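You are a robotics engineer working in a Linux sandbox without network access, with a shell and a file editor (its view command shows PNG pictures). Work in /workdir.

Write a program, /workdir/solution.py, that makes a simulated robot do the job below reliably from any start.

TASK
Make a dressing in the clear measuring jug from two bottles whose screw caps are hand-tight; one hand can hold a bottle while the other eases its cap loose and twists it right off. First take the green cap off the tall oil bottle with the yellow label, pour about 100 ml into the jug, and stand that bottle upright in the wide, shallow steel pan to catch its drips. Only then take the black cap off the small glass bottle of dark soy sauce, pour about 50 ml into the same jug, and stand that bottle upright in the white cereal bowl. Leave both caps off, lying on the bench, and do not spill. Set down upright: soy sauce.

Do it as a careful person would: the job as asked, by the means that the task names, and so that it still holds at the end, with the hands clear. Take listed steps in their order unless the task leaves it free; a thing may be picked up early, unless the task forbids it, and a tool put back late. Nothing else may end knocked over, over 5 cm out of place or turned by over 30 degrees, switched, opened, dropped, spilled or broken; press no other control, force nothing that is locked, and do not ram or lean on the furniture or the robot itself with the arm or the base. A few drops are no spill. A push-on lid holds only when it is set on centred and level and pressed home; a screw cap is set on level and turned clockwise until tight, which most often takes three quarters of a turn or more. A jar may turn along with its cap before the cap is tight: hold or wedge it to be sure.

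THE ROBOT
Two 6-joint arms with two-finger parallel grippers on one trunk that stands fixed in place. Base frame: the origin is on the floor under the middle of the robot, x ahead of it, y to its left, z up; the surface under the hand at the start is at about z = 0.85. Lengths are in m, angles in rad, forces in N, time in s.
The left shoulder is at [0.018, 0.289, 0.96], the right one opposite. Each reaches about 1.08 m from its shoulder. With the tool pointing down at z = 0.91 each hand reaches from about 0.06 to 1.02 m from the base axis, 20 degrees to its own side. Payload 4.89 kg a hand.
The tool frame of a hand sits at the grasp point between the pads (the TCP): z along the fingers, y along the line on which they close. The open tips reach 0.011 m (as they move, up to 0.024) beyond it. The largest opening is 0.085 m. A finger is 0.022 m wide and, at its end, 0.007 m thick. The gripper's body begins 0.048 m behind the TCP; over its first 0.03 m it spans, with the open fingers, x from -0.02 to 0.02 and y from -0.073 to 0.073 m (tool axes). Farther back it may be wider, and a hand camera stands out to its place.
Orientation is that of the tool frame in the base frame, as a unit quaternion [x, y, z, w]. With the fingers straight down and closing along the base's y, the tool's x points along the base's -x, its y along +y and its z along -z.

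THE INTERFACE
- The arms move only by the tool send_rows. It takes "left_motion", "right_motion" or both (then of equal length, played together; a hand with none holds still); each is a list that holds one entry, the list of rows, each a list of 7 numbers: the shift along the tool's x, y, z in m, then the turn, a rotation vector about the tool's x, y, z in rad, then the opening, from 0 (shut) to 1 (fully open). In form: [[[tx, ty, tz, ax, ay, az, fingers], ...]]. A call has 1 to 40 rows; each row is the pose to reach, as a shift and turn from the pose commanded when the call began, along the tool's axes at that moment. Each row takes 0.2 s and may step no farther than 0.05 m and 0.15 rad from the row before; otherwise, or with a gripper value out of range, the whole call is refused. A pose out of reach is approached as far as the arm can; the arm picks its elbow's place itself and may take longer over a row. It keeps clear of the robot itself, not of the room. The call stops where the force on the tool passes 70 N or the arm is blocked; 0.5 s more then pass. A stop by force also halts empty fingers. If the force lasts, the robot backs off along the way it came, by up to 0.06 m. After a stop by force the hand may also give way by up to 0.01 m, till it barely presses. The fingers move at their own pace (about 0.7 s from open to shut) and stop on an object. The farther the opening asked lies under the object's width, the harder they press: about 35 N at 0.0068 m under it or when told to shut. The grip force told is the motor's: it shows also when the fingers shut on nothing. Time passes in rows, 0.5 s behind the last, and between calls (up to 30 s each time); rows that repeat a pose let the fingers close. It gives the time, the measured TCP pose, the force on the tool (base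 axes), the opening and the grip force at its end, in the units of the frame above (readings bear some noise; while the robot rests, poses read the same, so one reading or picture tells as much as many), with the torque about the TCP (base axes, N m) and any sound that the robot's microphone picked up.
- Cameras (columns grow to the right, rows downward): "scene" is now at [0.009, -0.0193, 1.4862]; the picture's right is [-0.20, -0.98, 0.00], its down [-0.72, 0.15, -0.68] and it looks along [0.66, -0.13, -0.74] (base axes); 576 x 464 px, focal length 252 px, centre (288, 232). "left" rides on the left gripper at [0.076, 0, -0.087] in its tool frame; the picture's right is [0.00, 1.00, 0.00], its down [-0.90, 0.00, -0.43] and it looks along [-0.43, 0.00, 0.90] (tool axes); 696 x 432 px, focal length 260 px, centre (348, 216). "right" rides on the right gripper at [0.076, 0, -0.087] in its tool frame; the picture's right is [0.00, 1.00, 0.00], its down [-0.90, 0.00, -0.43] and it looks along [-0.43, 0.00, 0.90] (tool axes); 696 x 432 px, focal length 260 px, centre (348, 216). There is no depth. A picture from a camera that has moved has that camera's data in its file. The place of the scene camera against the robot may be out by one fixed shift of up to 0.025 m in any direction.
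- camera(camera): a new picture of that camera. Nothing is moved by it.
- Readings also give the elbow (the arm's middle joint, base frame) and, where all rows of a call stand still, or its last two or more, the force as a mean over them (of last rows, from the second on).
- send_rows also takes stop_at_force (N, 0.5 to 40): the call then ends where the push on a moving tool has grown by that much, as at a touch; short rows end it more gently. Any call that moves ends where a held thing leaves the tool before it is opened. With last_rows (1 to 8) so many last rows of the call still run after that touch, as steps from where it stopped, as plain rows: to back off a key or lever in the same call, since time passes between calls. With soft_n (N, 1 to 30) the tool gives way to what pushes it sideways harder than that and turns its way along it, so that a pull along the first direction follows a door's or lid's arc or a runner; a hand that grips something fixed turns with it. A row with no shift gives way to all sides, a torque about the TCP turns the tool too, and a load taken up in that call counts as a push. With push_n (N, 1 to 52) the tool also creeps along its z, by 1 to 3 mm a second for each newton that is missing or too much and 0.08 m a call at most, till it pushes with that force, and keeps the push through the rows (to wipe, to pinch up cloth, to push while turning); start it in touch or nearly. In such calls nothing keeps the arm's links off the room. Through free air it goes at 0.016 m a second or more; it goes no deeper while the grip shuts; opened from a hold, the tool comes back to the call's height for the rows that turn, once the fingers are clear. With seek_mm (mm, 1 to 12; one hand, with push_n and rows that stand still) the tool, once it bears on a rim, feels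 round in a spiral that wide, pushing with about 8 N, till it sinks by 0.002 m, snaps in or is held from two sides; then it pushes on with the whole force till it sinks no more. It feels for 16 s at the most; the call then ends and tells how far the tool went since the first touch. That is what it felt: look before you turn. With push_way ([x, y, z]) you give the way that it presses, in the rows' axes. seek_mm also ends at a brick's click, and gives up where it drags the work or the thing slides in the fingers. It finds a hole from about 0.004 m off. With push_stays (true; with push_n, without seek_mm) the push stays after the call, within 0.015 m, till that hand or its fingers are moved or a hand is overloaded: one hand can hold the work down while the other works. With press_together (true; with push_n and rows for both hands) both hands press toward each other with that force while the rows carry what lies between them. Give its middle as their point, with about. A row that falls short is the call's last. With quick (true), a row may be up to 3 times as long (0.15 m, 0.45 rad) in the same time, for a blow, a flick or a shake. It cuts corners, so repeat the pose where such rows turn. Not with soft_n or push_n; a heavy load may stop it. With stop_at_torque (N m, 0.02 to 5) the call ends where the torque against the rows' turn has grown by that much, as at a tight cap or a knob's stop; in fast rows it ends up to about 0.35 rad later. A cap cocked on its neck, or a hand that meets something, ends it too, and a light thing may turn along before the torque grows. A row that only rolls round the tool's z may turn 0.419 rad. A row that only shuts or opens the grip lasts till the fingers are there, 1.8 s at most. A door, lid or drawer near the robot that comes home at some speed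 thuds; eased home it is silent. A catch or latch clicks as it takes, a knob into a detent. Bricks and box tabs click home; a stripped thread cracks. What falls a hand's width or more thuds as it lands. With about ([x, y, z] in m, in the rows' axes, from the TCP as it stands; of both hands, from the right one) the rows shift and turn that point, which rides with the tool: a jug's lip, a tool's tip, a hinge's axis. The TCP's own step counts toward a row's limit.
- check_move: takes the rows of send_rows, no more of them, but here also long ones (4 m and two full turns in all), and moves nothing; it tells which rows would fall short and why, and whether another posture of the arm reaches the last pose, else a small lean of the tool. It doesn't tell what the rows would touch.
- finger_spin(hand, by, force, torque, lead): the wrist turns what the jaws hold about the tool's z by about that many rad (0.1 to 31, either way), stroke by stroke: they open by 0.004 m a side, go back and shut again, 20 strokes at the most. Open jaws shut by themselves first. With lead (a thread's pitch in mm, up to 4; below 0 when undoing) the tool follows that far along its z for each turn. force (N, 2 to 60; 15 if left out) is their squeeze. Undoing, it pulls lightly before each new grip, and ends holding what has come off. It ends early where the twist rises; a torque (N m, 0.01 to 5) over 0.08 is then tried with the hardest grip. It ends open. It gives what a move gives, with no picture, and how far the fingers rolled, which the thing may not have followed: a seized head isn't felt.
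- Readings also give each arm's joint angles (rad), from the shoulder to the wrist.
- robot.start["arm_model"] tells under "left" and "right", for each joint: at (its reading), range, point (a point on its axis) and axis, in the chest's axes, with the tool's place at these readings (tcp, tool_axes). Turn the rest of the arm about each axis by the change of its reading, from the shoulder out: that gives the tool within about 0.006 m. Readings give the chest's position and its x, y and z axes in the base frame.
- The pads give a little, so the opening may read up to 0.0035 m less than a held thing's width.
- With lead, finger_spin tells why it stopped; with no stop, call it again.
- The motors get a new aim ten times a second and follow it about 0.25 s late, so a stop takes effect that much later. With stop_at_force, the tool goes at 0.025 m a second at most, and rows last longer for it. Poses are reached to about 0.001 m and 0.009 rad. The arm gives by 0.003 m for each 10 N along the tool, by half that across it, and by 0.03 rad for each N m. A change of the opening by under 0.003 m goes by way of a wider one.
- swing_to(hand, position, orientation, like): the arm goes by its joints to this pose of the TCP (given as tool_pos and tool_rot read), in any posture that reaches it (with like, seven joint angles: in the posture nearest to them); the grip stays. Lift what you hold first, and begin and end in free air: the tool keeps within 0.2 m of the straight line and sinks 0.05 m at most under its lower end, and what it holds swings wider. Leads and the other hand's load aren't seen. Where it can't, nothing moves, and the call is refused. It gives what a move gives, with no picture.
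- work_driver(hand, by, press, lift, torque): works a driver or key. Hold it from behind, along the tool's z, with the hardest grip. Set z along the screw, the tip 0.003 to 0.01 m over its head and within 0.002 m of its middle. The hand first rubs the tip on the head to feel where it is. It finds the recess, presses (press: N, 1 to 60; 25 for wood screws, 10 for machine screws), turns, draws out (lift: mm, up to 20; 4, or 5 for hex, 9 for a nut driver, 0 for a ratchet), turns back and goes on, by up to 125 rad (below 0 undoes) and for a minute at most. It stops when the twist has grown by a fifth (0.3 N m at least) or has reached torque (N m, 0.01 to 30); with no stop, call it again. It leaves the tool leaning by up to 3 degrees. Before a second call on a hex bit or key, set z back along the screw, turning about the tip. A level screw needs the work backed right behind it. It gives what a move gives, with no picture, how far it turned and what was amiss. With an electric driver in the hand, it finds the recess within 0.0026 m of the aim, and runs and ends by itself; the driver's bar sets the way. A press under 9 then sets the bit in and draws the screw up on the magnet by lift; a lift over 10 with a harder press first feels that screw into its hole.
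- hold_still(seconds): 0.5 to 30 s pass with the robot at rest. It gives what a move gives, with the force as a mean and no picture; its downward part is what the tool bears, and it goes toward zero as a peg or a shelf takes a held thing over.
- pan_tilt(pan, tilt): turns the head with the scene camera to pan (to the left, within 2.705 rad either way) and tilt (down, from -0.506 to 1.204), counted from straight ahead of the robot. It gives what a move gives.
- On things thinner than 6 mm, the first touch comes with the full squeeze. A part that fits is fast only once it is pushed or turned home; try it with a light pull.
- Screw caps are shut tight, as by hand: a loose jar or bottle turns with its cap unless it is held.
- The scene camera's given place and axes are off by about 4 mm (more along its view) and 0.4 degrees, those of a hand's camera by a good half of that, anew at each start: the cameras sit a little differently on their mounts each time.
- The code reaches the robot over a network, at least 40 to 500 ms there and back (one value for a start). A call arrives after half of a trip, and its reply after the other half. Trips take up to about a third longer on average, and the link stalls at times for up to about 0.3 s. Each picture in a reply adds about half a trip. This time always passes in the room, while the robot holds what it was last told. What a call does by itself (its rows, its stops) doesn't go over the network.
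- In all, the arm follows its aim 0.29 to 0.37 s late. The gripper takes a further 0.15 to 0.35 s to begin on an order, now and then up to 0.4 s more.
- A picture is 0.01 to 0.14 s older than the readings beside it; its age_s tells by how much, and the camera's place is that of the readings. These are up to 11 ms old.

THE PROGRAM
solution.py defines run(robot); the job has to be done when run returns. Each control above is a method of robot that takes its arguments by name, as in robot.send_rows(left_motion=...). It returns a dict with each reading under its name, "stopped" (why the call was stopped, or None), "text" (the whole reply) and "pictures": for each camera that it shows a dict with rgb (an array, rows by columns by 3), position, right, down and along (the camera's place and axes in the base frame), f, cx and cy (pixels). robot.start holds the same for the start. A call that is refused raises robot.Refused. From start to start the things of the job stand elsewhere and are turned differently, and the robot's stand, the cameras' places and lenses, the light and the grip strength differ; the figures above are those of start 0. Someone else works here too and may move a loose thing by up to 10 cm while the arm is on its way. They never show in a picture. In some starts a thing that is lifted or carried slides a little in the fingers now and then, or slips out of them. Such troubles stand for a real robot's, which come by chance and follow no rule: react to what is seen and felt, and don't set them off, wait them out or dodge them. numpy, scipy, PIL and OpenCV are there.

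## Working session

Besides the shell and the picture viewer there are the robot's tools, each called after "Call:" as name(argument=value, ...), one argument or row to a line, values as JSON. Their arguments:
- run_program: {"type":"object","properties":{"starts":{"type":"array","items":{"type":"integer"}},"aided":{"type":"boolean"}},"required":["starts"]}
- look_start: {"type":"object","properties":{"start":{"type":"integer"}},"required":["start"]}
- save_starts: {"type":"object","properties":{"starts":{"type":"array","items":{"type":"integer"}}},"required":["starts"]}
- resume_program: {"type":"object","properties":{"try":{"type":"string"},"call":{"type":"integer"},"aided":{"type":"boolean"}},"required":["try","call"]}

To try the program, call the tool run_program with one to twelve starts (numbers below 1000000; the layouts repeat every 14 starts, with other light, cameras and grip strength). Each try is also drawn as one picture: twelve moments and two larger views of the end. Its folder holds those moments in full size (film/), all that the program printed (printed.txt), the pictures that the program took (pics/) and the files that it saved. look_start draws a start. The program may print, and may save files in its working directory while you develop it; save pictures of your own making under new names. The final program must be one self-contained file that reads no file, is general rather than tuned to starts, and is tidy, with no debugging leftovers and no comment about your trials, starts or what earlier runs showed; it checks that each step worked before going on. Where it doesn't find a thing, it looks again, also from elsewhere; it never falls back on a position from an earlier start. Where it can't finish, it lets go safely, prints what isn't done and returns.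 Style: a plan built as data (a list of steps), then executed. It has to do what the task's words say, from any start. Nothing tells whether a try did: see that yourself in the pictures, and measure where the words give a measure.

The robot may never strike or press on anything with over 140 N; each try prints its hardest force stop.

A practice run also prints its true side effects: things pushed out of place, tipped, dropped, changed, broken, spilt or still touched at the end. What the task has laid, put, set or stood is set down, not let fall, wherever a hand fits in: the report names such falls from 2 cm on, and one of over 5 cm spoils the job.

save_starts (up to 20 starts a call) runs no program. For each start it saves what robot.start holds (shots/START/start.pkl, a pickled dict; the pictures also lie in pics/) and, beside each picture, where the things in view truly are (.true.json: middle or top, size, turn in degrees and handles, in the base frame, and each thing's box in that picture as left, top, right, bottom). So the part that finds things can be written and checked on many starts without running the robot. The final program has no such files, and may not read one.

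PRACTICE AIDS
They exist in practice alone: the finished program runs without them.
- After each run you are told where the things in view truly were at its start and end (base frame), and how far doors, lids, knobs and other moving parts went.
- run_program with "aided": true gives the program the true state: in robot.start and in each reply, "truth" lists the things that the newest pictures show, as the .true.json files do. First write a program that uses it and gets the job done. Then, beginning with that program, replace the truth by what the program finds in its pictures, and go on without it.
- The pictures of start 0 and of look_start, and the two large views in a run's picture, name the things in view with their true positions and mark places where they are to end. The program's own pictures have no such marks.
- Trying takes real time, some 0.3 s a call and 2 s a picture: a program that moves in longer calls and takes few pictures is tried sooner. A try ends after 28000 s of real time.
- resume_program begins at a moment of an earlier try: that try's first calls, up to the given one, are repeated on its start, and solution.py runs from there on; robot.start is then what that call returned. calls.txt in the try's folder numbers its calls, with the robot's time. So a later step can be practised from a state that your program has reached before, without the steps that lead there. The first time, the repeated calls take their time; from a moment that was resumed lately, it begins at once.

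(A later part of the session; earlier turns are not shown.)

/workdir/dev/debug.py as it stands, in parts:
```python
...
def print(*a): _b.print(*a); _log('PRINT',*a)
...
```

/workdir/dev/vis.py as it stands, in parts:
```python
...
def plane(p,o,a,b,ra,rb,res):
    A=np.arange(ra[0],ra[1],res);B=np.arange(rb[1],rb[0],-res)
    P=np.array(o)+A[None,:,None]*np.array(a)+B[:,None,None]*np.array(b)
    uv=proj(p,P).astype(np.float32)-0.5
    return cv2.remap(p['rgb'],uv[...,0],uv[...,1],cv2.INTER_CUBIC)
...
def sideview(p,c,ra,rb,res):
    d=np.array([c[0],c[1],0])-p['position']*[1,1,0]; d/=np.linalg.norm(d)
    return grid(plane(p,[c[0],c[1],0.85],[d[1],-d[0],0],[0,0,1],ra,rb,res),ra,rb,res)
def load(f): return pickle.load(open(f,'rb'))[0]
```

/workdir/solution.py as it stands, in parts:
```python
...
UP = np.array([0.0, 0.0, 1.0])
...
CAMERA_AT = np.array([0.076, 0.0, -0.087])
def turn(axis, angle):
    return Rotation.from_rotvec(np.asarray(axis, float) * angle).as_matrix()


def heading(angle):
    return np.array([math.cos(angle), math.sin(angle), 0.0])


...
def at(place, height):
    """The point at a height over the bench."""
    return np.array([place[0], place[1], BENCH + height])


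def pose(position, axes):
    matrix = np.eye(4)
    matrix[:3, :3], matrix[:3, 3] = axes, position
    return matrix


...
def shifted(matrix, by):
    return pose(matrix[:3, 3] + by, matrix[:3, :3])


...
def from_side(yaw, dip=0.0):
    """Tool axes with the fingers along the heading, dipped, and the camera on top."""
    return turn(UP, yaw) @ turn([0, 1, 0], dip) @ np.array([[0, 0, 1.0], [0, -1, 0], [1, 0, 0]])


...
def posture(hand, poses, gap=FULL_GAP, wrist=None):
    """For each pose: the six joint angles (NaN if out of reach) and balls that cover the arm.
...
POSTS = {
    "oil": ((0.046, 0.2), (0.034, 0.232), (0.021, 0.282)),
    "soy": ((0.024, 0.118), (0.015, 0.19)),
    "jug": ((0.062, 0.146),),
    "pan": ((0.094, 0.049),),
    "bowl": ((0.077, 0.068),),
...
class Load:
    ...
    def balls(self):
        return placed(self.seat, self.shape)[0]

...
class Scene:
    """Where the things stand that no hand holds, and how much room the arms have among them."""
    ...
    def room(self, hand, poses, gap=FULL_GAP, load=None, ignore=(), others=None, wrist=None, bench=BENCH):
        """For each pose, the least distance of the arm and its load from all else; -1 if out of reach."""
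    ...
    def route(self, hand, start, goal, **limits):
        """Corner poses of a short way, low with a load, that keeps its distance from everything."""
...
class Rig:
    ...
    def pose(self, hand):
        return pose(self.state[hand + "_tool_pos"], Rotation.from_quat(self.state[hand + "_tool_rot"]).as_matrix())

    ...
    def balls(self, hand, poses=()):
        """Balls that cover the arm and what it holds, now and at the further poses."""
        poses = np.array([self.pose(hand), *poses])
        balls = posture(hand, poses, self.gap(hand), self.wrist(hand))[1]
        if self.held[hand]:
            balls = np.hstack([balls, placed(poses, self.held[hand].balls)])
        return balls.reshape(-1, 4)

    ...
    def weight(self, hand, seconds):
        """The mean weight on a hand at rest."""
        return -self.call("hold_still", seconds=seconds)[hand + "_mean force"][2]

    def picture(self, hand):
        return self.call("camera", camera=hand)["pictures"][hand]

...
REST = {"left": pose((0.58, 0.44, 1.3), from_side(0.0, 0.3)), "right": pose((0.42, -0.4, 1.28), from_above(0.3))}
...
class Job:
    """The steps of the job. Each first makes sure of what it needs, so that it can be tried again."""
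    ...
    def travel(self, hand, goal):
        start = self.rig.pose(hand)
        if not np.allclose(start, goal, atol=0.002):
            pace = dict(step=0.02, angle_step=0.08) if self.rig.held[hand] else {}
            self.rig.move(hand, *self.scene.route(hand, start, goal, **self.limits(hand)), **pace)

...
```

View /workdir/m1.png

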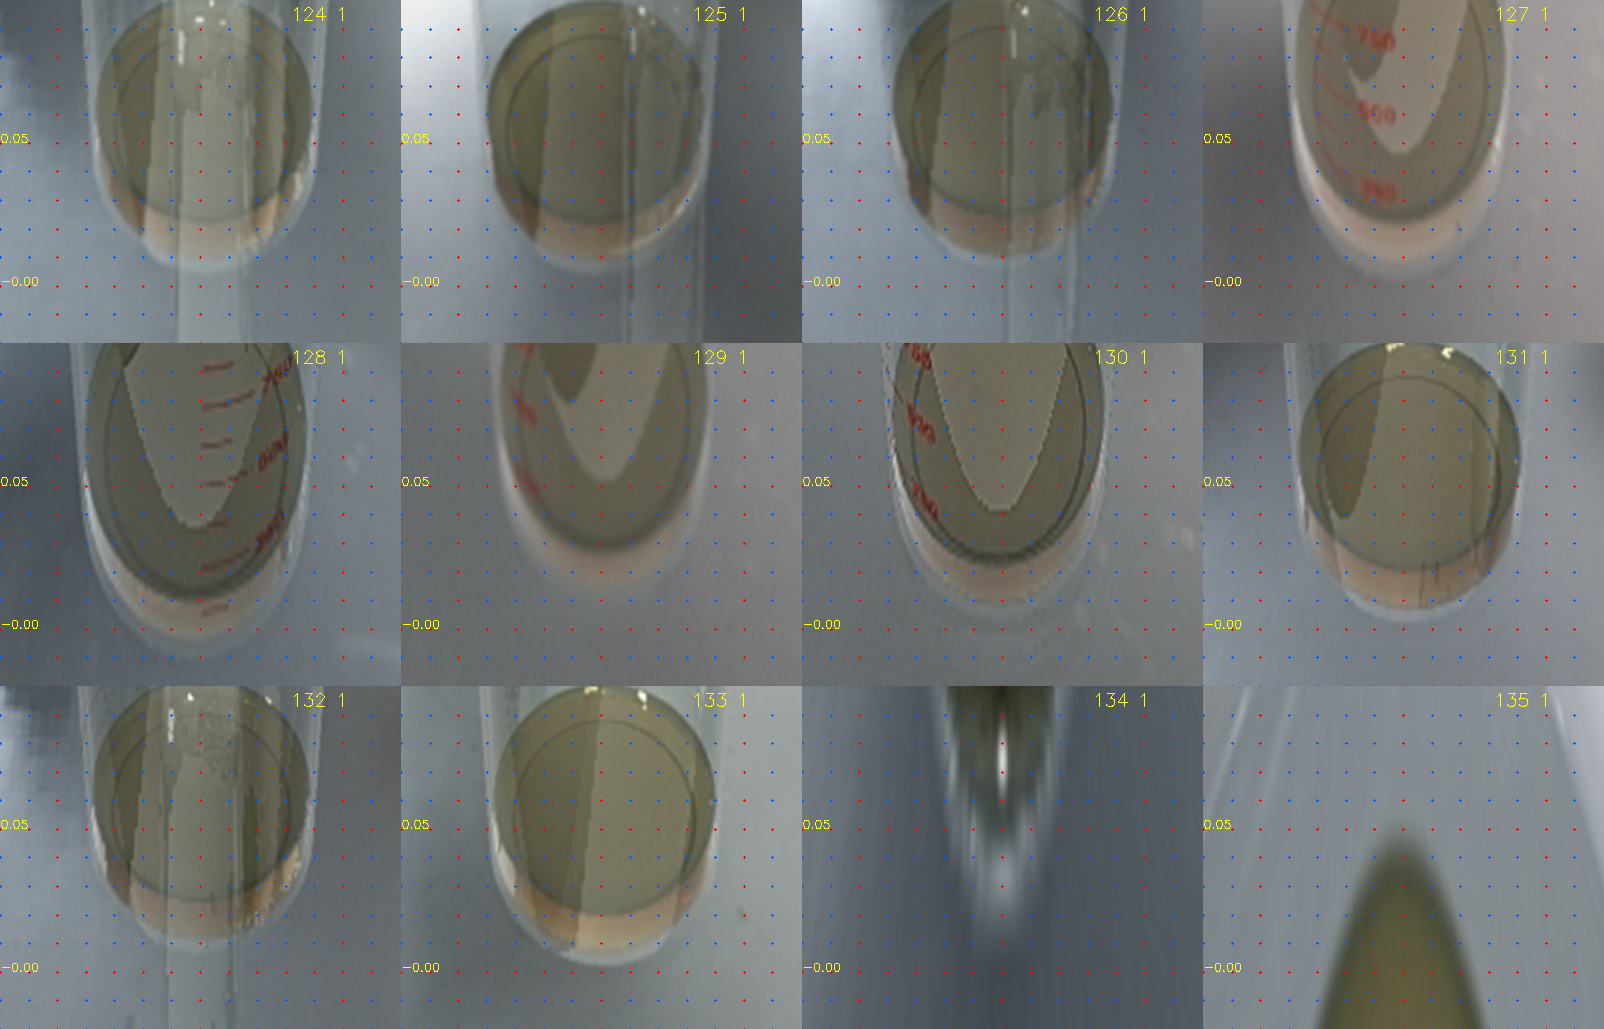

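View /workdir/m2.png

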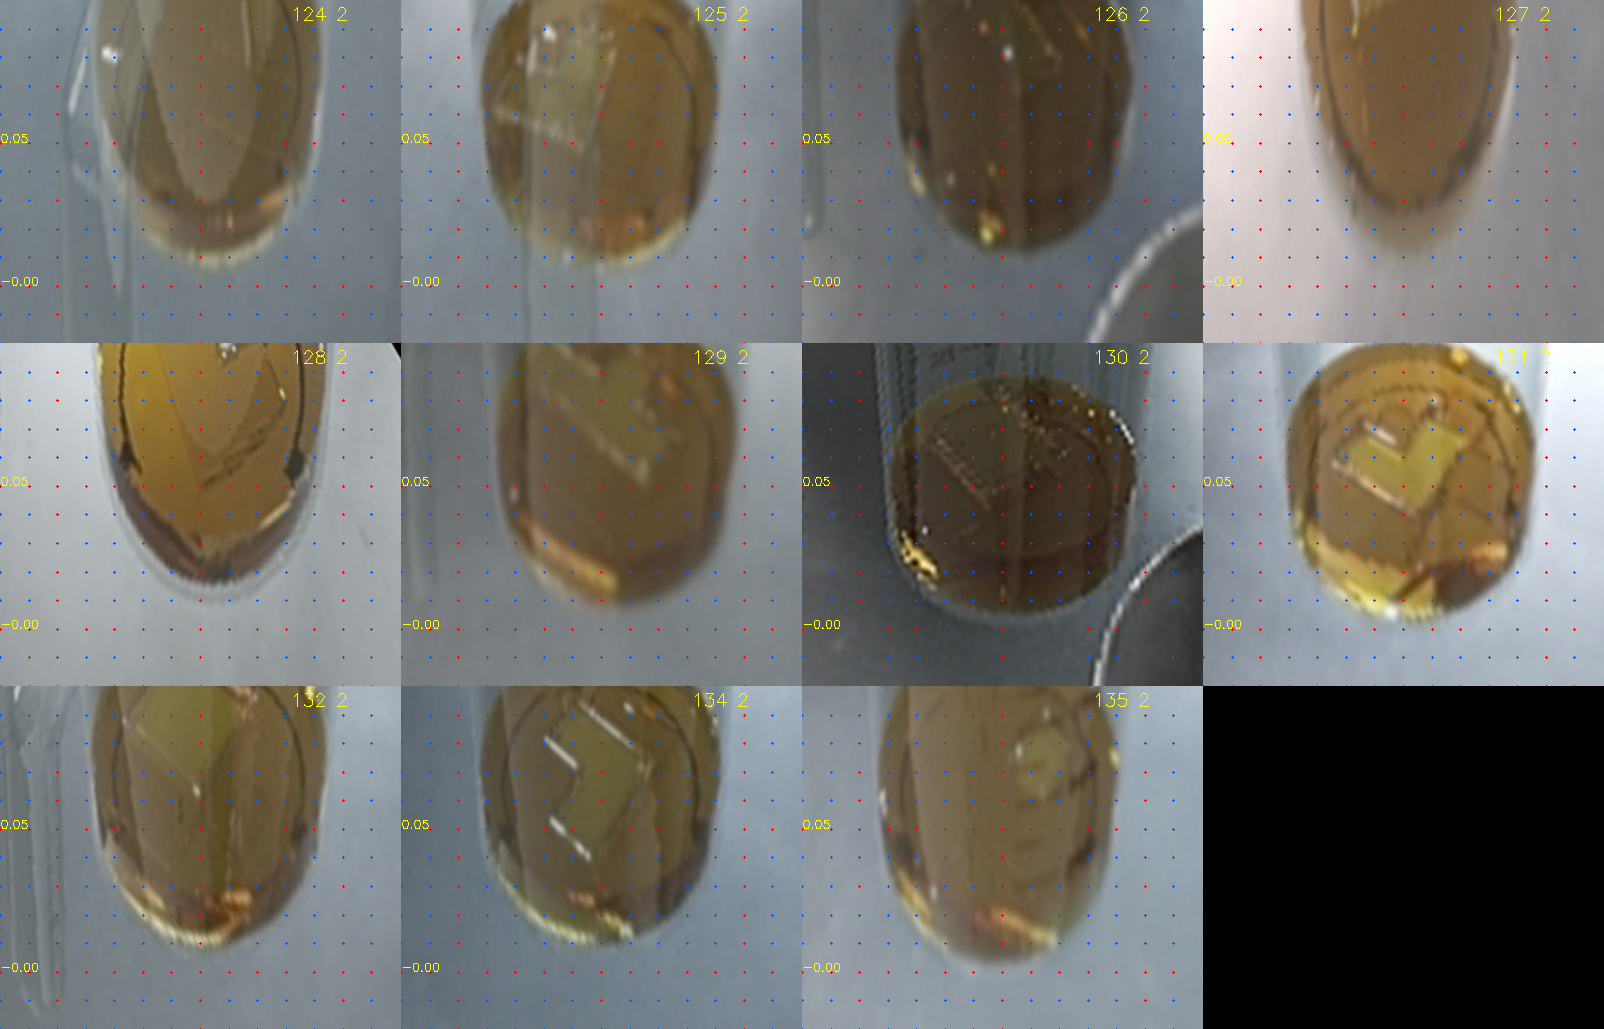

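View /workdir/ends0.png

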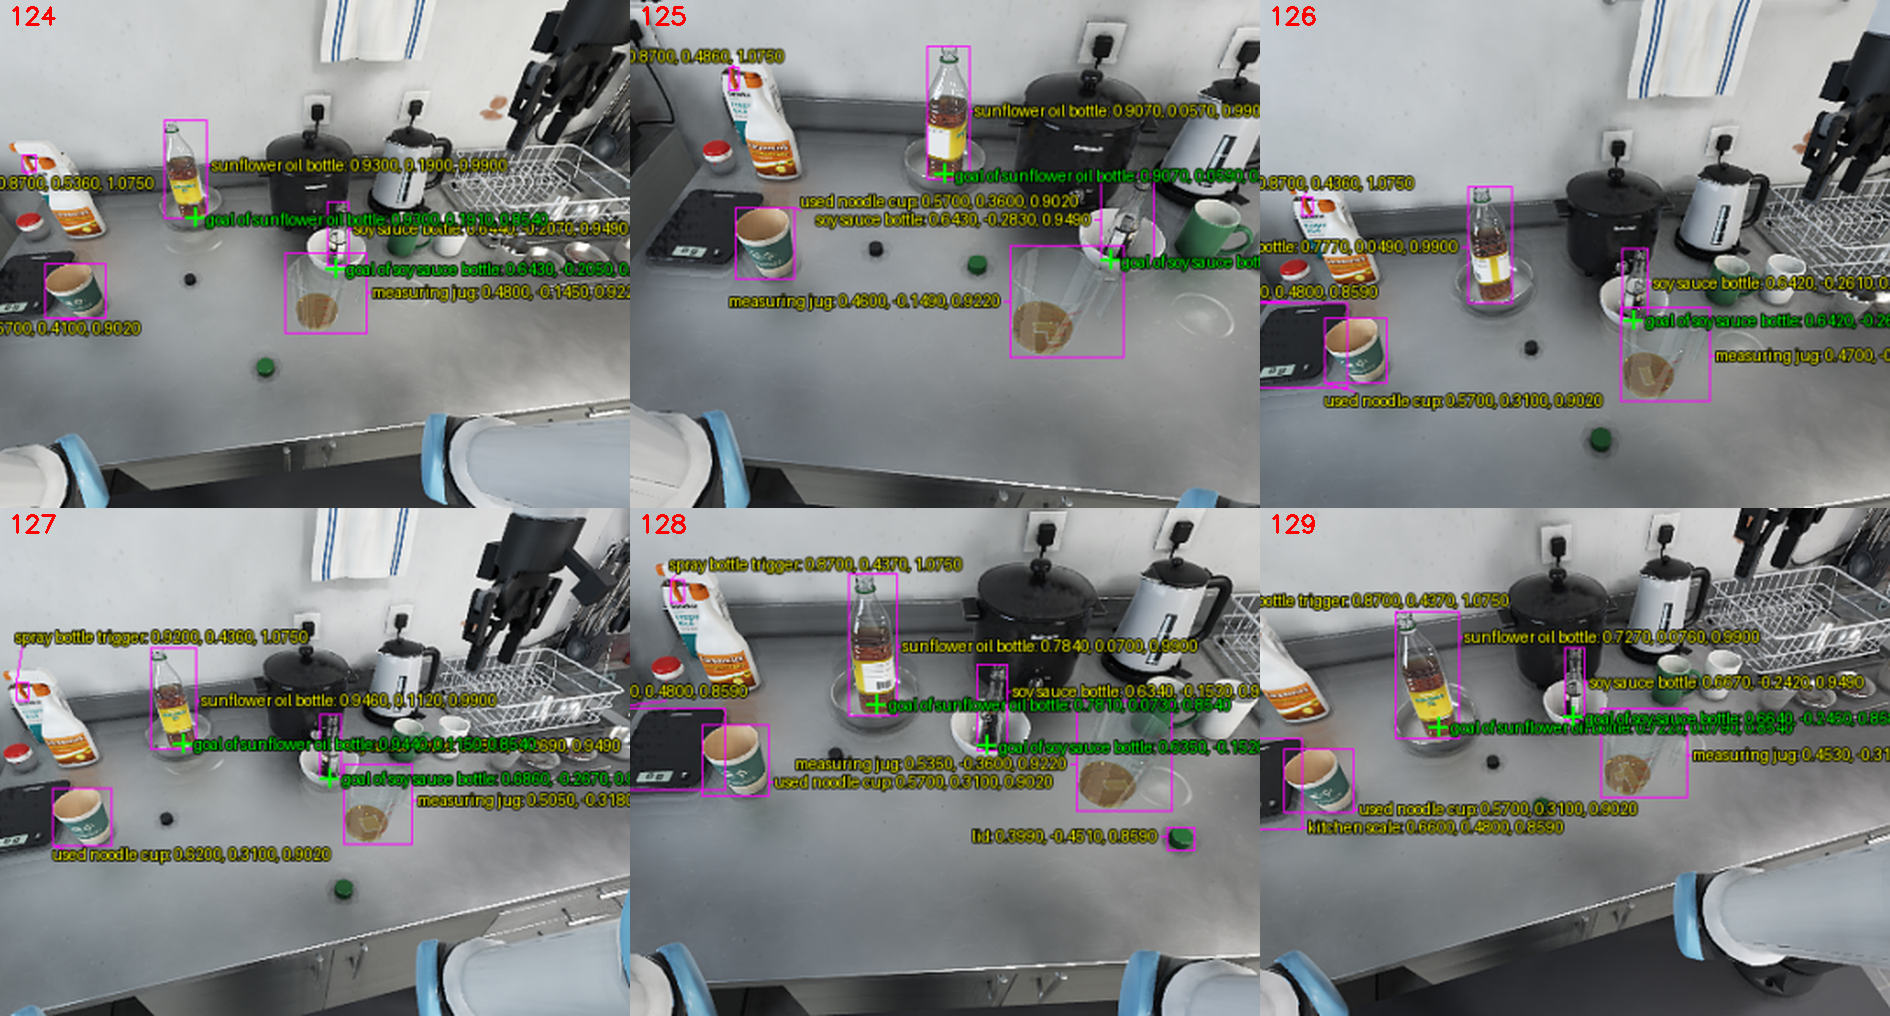

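View /workdir/ends1.png

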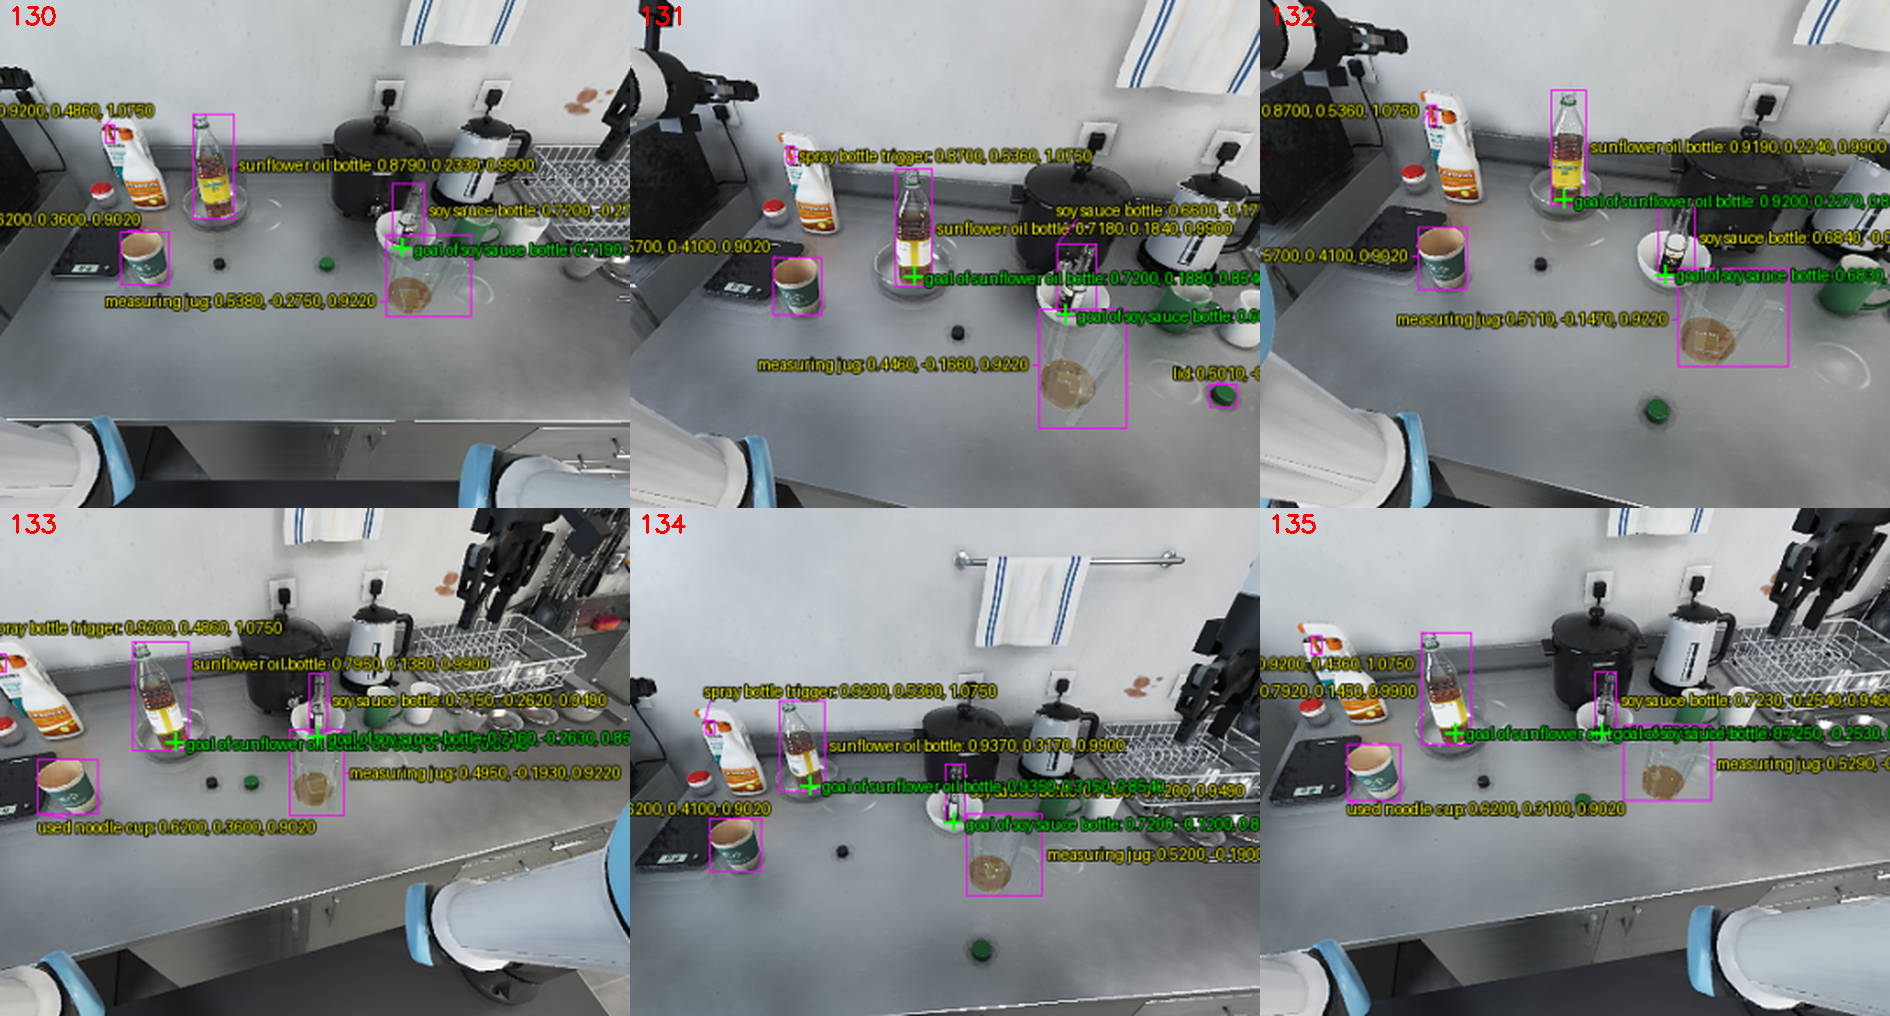

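```bash
cd /workdir && cat > dev/level3.py <<'EOF'
import sys; sys.path.insert(0,'/workdir/dev')
import json,numpy as np,vis,cv2
from PIL import Image
JUG=eval(open('/workdir/dev/jugs.txt').read())
ims=[]
for st,n in eval(sys.argv[1]):
    x,y,yaw=JUG[st]; c=np.array([x,y])-0.0125*np.array([np.cos(np.radians(yaw)),np.sin(np.radians(yaw))])
    f=f'/workdir/runs/021_start{st}/pics/{n:03d}_right'
    p=json.load(open(f+'.json')); p={**p,**{q:np.array(p[q]) for q in('position','right','down','along')}}
    p['rgb']=np.array(Image.open(f+'.png').convert('RGB'))
    o=np.array([*c,.868]); e=o-p['position']; d=np.linalg.norm(e); e/=d; a=np.cross(e,[0,0,1]); a/=np.linalg.norm(a); b=np.cross(a,e)
    res=.00035; im=vis.plane(p,o,a,b,(-.07,.07),(-.07,.07),res).copy()
    im=np.clip(im*(150/np.percentile(im,80)),0,255).astype(np.uint8)
    def px(P):
        r=P-p['position']; r=r/(r@e)[:,None]*d-e*d
        return np.c_[(r@a+.07)/res,(.07-r@b)/res]
    t=np.linspace(0,2*np.pi,72,endpoint=False); ring=lambda h:px(np.c_[c+(.0478+.075*h)*np.c_[np.cos(t),np.sin(t)],np.full(72,.856+h)])
    lab=cv2.GaussianBlur(im,(0,0),2).astype(float); warm=(lab[...,0]-lab[...,2])/(lab.sum(-1)+30)
    m=warm>0.35*np.median(warm[150:250,150:250])+0.65*np.median(warm[:,[5,394]])
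    k,L=cv2.connectedComponents(m.astype(np.uint8)); m=L==np.bincount(L[150:250,150:250].ravel()).argmax(); ys,xs=np.nonzero(m)
    sh=np.array([(xs.min()+xs.max())/2-200,ys.max()-ring(0)[:,1].max()])
    hs=np.arange(0,.04,.0002); h=hs[np.argmin([abs(ring(h)[:,1].min()+sh[1]-ys.min()) for h in hs])]
    print(st,n,'outline gives %.1f mm'%(1000*h),'width %.1f mm'%((xs.max()-xs.min())*res*1000))
    for h,col in((0,(255,255,255)),(.0135,(0,255,255)),(.0205,(255,0,255))):
        for q in ring(h)+sh: cv2.circle(im,tuple(int(round(v)) for v in q),1,col,-1)
    cv2.putText(im,f'{st}/{n}',(5,20),0,.6,(255,255,0)); ims.append(im[:400,:400])
while len(ims)%4: ims.append(ims[0]*0)
Image.fromarray(np.vstack([np.hstack(ims[i:i+4]) for i in range(0,len(ims),4)])).save('/workdir/m.png')
EOF
python3 dev/level3.py "[(131,230),(124,323),(125,312),(126,302),(127,297),(128,316),(129,296),(130,318),(131,323),(132,311),(134,293),(135,308)]"
```

```text
131 230 outline gives 15.2 mm width 96.2 mm
124 323 outline gives 18.6 mm width 98.7 mm
125 312 outline gives 16.6 mm width 98.0 mm
126 302 outline gives 20.2 mm width 98.0 mm
127 297 outline gives 15.4 mm width 98.0 mm
128 316 outline gives 18.2 mm width 99.0 mm
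129 296 outline gives 19.8 mm width 98.0 mm
130 318 outline gives 20.6 mm width 98.3 mm
131 323 outline gives 18.6 mm width 98.0 mm
132 311 outline gives 18.2 mm width 98.0 mm
134 293 outline gives 18.6 mm width 98.3 mm
135 308 outline gives 18.2 mm width 99.8 mm
```

View /workdir/m.png

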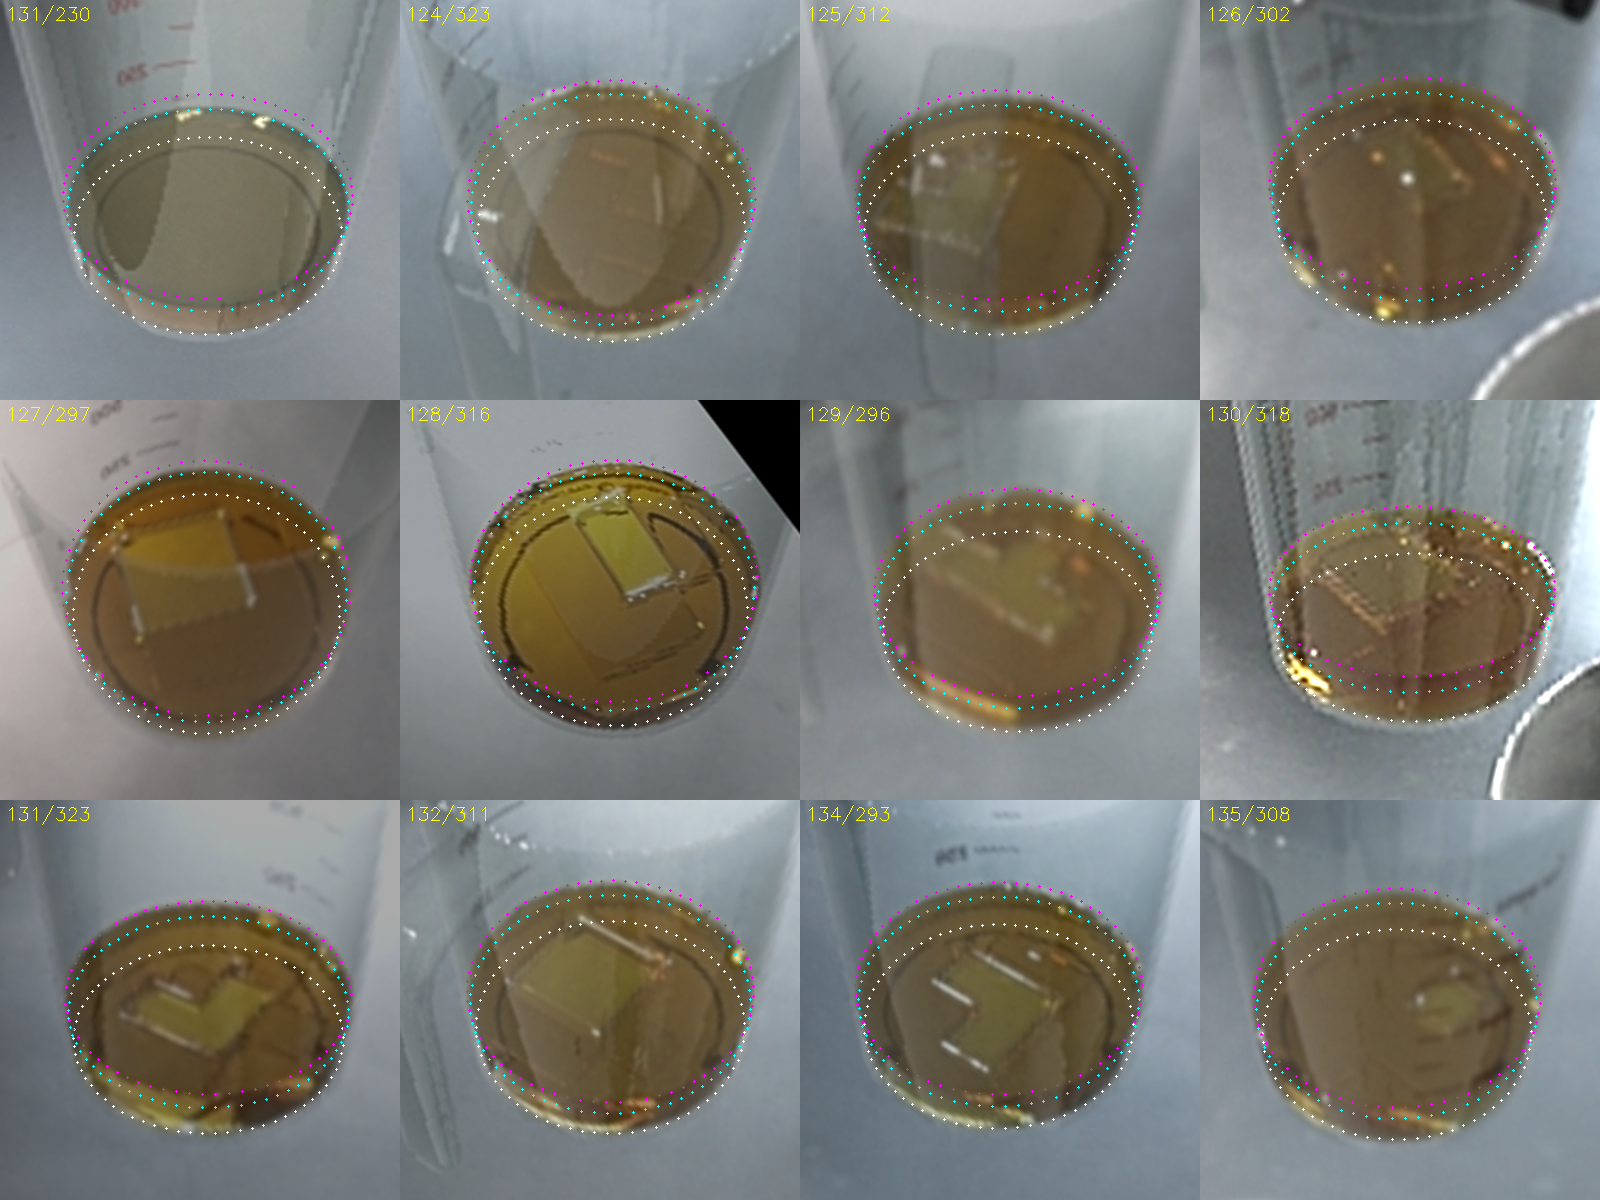

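```bash
cd /workdir && cat > dev/sidelook.py <<'EOF'


def side_goals(scene, others):
    goals = []
    for yaw in np.radians([-100, -85, -70, -55, -40, -25]):
        best = None
        for roll, high, far, dip in itertools.product((-2.6, -2.2, -1.8, 1.8, 2.2, 2.6), (0.04, 0.05, 0.065, 0.08), (0.19, 0.22), (0.0, 0.2)):
            axes = from_side(yaw, dip) @ turn(UP, roll)
            eye = at(scene.places["jug"], high) - far * heading(yaw)
            goal = pose(eye - axes @ CAMERA_AT, axes)
            if scene.room("left", [goal, shifted(goal, UP * 0.1)], others=others).min() > 0.016 and (best is None or high + 0.2 * far < best[0]):
                best = (high + 0.2 * far, goal, roll, high, far)
        if best:
            goals.append(best[1]); print(round(math.degrees(yaw)), best[2:])
    return goals


def side_scene(scene, first):
    P = (dict(jug=(.5016, -.306), bowl=(.686, -.267), soy=(.686, -.267), pan=(.944, .115), oil=(.944, .115), **{"oil cap": (.375, -.2), "soy cap": (.625, .075)}) if first else
         dict(jug=(.4576, -.1367), bowl=(.644, -.284), soy=(.644, -.284), pan=(.907, .059), oil=(.907, .059), **{"oil cap": (.61, -.06), "soy cap": (.625, .075)}))
    scene.places = {k: np.array(v) for k, v in P.items()}
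    scene.turns["jug"] = math.radians(-74 if first else -79)
    POSTS["cup"] = ((0.06, 0.12),); scene.places["cup"] = np.array((.62, .31) if first else (.57, .36))


def run(robot):
    job = Job(robot)
    side_scene(job.scene, robot.start["clock"] < 1010)
    print(robot.start["clock"])
    for goal in side_goals(job.scene, job.rig.balls("right")):
        try:
            job.travel("left", goal)
            job.rig.weight("left", 0.5)
            job.rig.picture("left")
        except Failed as e:
            print(e)
EOF
cat src/[a-z]_*.py dev/sidelook.py > solution.py && python3 - <<'EOF'
import solution as s
for first in (True,False):
    sc=s.Scene({'left':[],'right':[]}); s.side_scene(sc,first); oth=s.posture('right',s.REST['right'])[1][0]
    P=s.REST['left']
    for g in s.side_goals(sc,oth):
        try: print(len(sc.route('left',P,g,others=oth)),g[:3,3].round(2)); P=g
        except s.Failed as e: print(e)
EOF
rm -rf __pycache__; tail -n1 runs/021_start127/calls.txt runs/021_start125/calls.txt
```

```text
-85 (2.2, 0.04, 0.19)
-70 (2.2, 0.04, 0.19)
-55 (-2.6, 0.04, 0.22)
-40 (-2.6, 0.04, 0.22)
-25 (2.2, 0.04, 0.22)
1 [ 0.55 -0.2   0.93]
1 [ 0.52 -0.19  0.93]
the left hand has no clear way
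the left hand has no clear way
2 [ 0.41 -0.19  0.93]
-85 (-2.6, 0.04, 0.22)
-70 (-2.2, 0.04, 0.19)
-55 (-2.2, 0.04, 0.19)
-40 (-2.6, 0.04, 0.19)
-25 (2.2, 0.04, 0.19)
1 [ 0.41 -0.02  0.94]
1 [ 0.36 -0.06  0.93]
1 [ 0.35 -0.09  0.93]
1 [ 0.35 -0.1   0.96]
the left hand has no clear way
==> runs/021_start127/calls.txt <==
262 991.5 s send_rows

==> runs/021_start125/calls.txt <==
281 1031.6 s send_rows
```

Call:
resume_program(
  try="021_start127",
  call=262,
)

```text
start 127: the program ran to its end; ended at 1011 s after 9 calls; force stops 0; side effects: none; picture: runs/022_start127/film.png
truly, at the start (base frame, m): sunflower oil bottle middle [0.591, 0.115, 0.986], turned -110.0 degrees; measuring jug middle [0.505, -0.318, 0.922], turned -74.0 degrees; shallow pan top [0.944, 0.115, 0.854], turned 44.0 degrees; soy sauce bottle middle [0.449, 0.171, 0.941], turned -108.0 degrees; bowl top [0.686, -0.267, 0.858], turned 91.0 degrees; lid middle [0.449, 0.171, 1.027], turned -108.0 degrees; lid middle [0.591, 0.115, 1.117], turned -110.0 degrees; used noodle cup middle [0.62, 0.31, 0.902], turned -90.0 degrees
truly, at the end (base frame, m): sunflower oil bottle middle [0.946, 0.112, 0.99], turned -83.0 degrees; measuring jug middle [0.505, -0.318, 0.922], turned -74.0 degrees; shallow pan top [0.944, 0.115, 0.854], turned 44.0 degrees; soy sauce bottle middle [0.685, -0.269, 0.949], turned -172.0 degrees; bowl top [0.686, -0.267, 0.858], turned 91.0 degrees; lid middle [0.348, -0.2, 0.859], turned -99.0 degrees; cereal bowl middle [0.686, -0.267, 0.884], turned 91.0 degrees; lid middle [0.625, 0.15, 0.859], turned -98.0 degrees; rice cooker heat dial middle [0.823, -0.27, 0.902], turned to 210.0 degrees (shut 210.0, open 0.0)
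truly, parts that move: rice cooker heat dial turns from 210 (shut) to 0 (open) degrees: 210 at the start, 210 to 210 on the way, 210 at the end; kitchen scale tare button slides from 0 (shut) to 2 (open) mm: -0 at the start, -0 to -0 on the way, -0 at the end; right stock cupboard door turns from 0 (shut) to 108 (open) degrees: 0 at the start, 0 to 0 on the way, 0 at the end; dial turns from 0 (shut) to 355 (open) degrees: 0 at the start, 0 to 0 on the way, 0 at the end; kettle lid turns from 0 (shut) to 82 (open) degrees: -0 at the start, -0 to -0 on the way, -0 at the end; kettle switch turns from 0 (shut) to 14 (open) degrees: 0 at the start, 0 to 0 on the way, 0 at the end
991.5
-85 (2.2, 0.04, 0.19)
-70 (2.2, 0.04, 0.19)
-55 (-2.6, 0.04, 0.22)
-40 (-2.6, 0.04, 0.22)
-25 (2.2, 0.04, 0.22)
the left hand has no clear way
the left hand has no clear way
```

Call:
resume_program(
  try="021_start125",
  call=281,
)

```text
start 125: the program ran to its end; ended at 1049 s after 12 calls; force stops 0; side effects: none; picture: runs/023_start125/film.png
truly, at the start (base frame, m): sunflower oil bottle middle [0.488, 0.087, 0.986], turned -60.0 degrees; measuring jug middle [0.46, -0.149, 0.922], turned -79.0 degrees; shallow pan top [0.907, 0.059, 0.854], turned -106.0 degrees; soy sauce bottle middle [0.428, 0.209, 0.941], turned 51.0 degrees; bowl top [0.644, -0.284, 0.858], turned -88.0 degrees; lid middle [0.488, 0.087, 1.117], turned -60.0 degrees; lid middle [0.428, 0.209, 1.027], turned 51.0 degrees; used noodle cup middle [0.57, 0.36, 0.902], turned -90.0 degrees
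truly, at the end (base frame, m): sunflower oil bottle middle [0.907, 0.057, 0.99], turned -17.0 degrees; measuring jug middle [0.46, -0.149, 0.922], turned -79.0 degrees; shallow pan top [0.907, 0.059, 0.854], turned -106.0 degrees; soy sauce bottle middle [0.643, -0.283, 0.949], turned -31.0 degrees; bowl top [0.644, -0.284, 0.858], turned -88.0 degrees; lid middle [0.6, -0.025, 0.859], turned 11.0 degrees; cereal bowl middle [0.644, -0.284, 0.884], turned -88.0 degrees; lid middle [0.626, 0.175, 0.859], turned 60.0 degrees; rice cooker heat dial middle [0.773, -0.22, 0.902], turned to 210.0 degrees (shut 210.0, open 0.0)
truly, parts that move: kettle lid turns from 0 (shut) to 82 (open) degrees: -0 at the start, -0 to -0 on the way, -0 at the end; rice cooker heat dial turns from 210 (shut) to 0 (open) degrees: 210 at the start, 210 to 210 on the way, 210 at the end; spray bottle trigger turns from 0 (shut) to 20 (open) degrees: -0 at the start, -0 to -0 on the way, -0 at the end; kitchen scale tare button slides from 0 (shut) to 2 (open) mm: -0 at the start, -0 to -0 on the way, -0 at the end; kettle switch turns from 0 (shut) to 14 (open) degrees: 0 at the start, 0 to 0 on the way, 0 at the end
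1031.6
-85 (-2.6, 0.04, 0.22)
-70 (-2.2, 0.04, 0.19)
-55 (-2.2, 0.04, 0.19)
-40 (-2.6, 0.04, 0.19)
-25 (2.2, 0.04, 0.19)
the left hand has no clear way
```

```bash
cd /workdir && cp final_v6.py solution.py && md5sum solution.py runs/021_start135/solution.py && python3 - <<'EOF'
import sys; sys.path.insert(0,'dev')
import glob,json,numpy as np,vis,cv2
from PIL import Image
ims=[]
for d,c in(('022_start127',(.5016,-.306)),('023_start125',(.4576,-.1367))):
    got=[]
    for f in sorted(glob.glob(f'runs/{d}/pics/*_left.json')):
        p=json.load(open(f)); p={**p,**{q:np.array(p[q]) for q in('position','right','down','along')}}
        if p['position'][2]>.92: continue
        p['rgb']=np.array(Image.open(f[:-4]+'png').convert('RGB'))
        e=np.array(c)-p['position'][:2]; e/=np.linalg.norm(e)
        im=vis.sideview(p,np.array(c)-.048*e,(-.055,.055),(-.01,.085),.00018); cv2.putText(im,d[-3:],(400,20),0,.7,(255,255,0)); got.append(im); print(f,p['position'])
    ims.append(np.hstack(got[:3]))
Image.fromarray(np.vstack(ims)).save('m.png')
EOF
rm -rf __pycache__
```

```text
f4f0c824a3cad41c79322559d5c74921  solution.py
f4f0c824a3cad41c79322559d5c74921  runs/021_start135/solution.py
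runs/022_start127/pics/309_left.json [ 0.4825 -0.1187  0.8926]
runs/022_start127/pics/312_left.json [ 0.4378 -0.1253  0.8876]
runs/022_start127/pics/315_left.json [ 0.3033 -0.2129  0.8879]
runs/023_start125/pics/330_left.json [0.4368 0.0839 0.8895]
runs/023_start125/pics/333_left.json [0.3919 0.0424 0.89  ]
runs/023_start125/pics/336_left.json [0.3465 0.019  0.8887]
runs/023_start125/pics/339_left.json [ 0.3122 -0.0137  0.8891]
```

View /workdir/m.png

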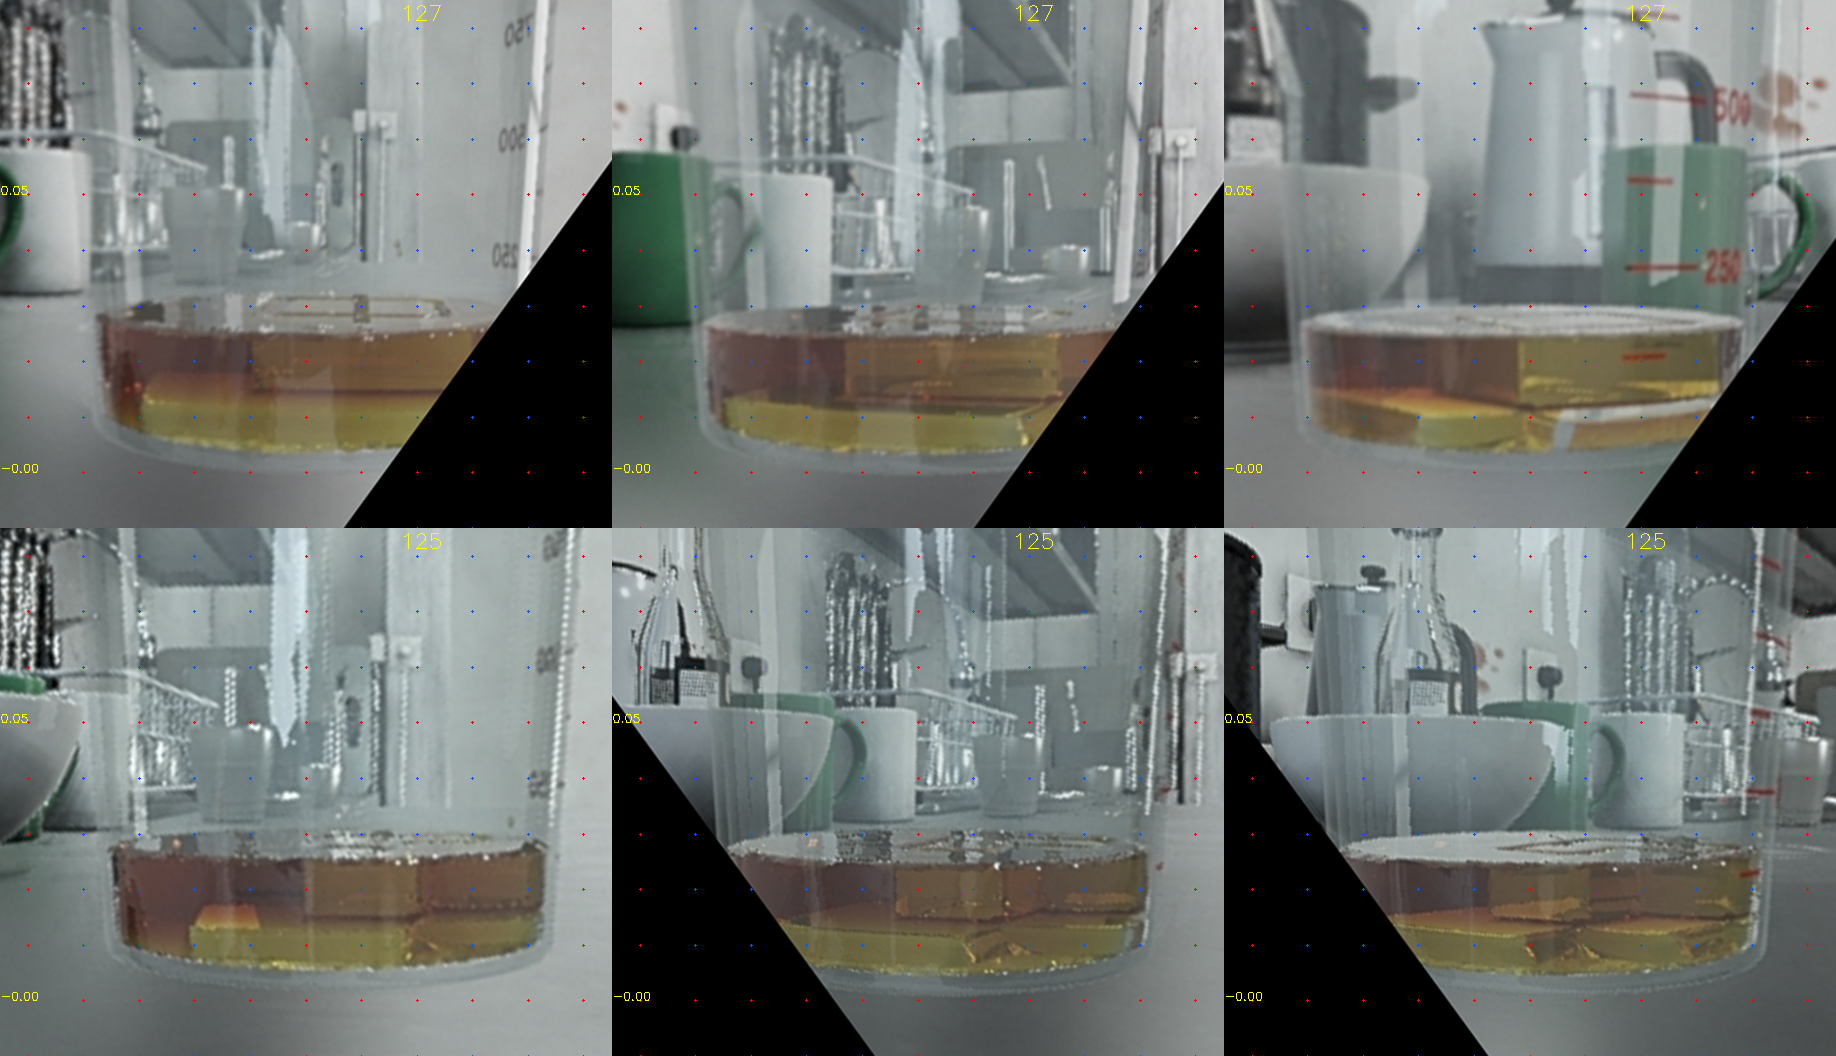

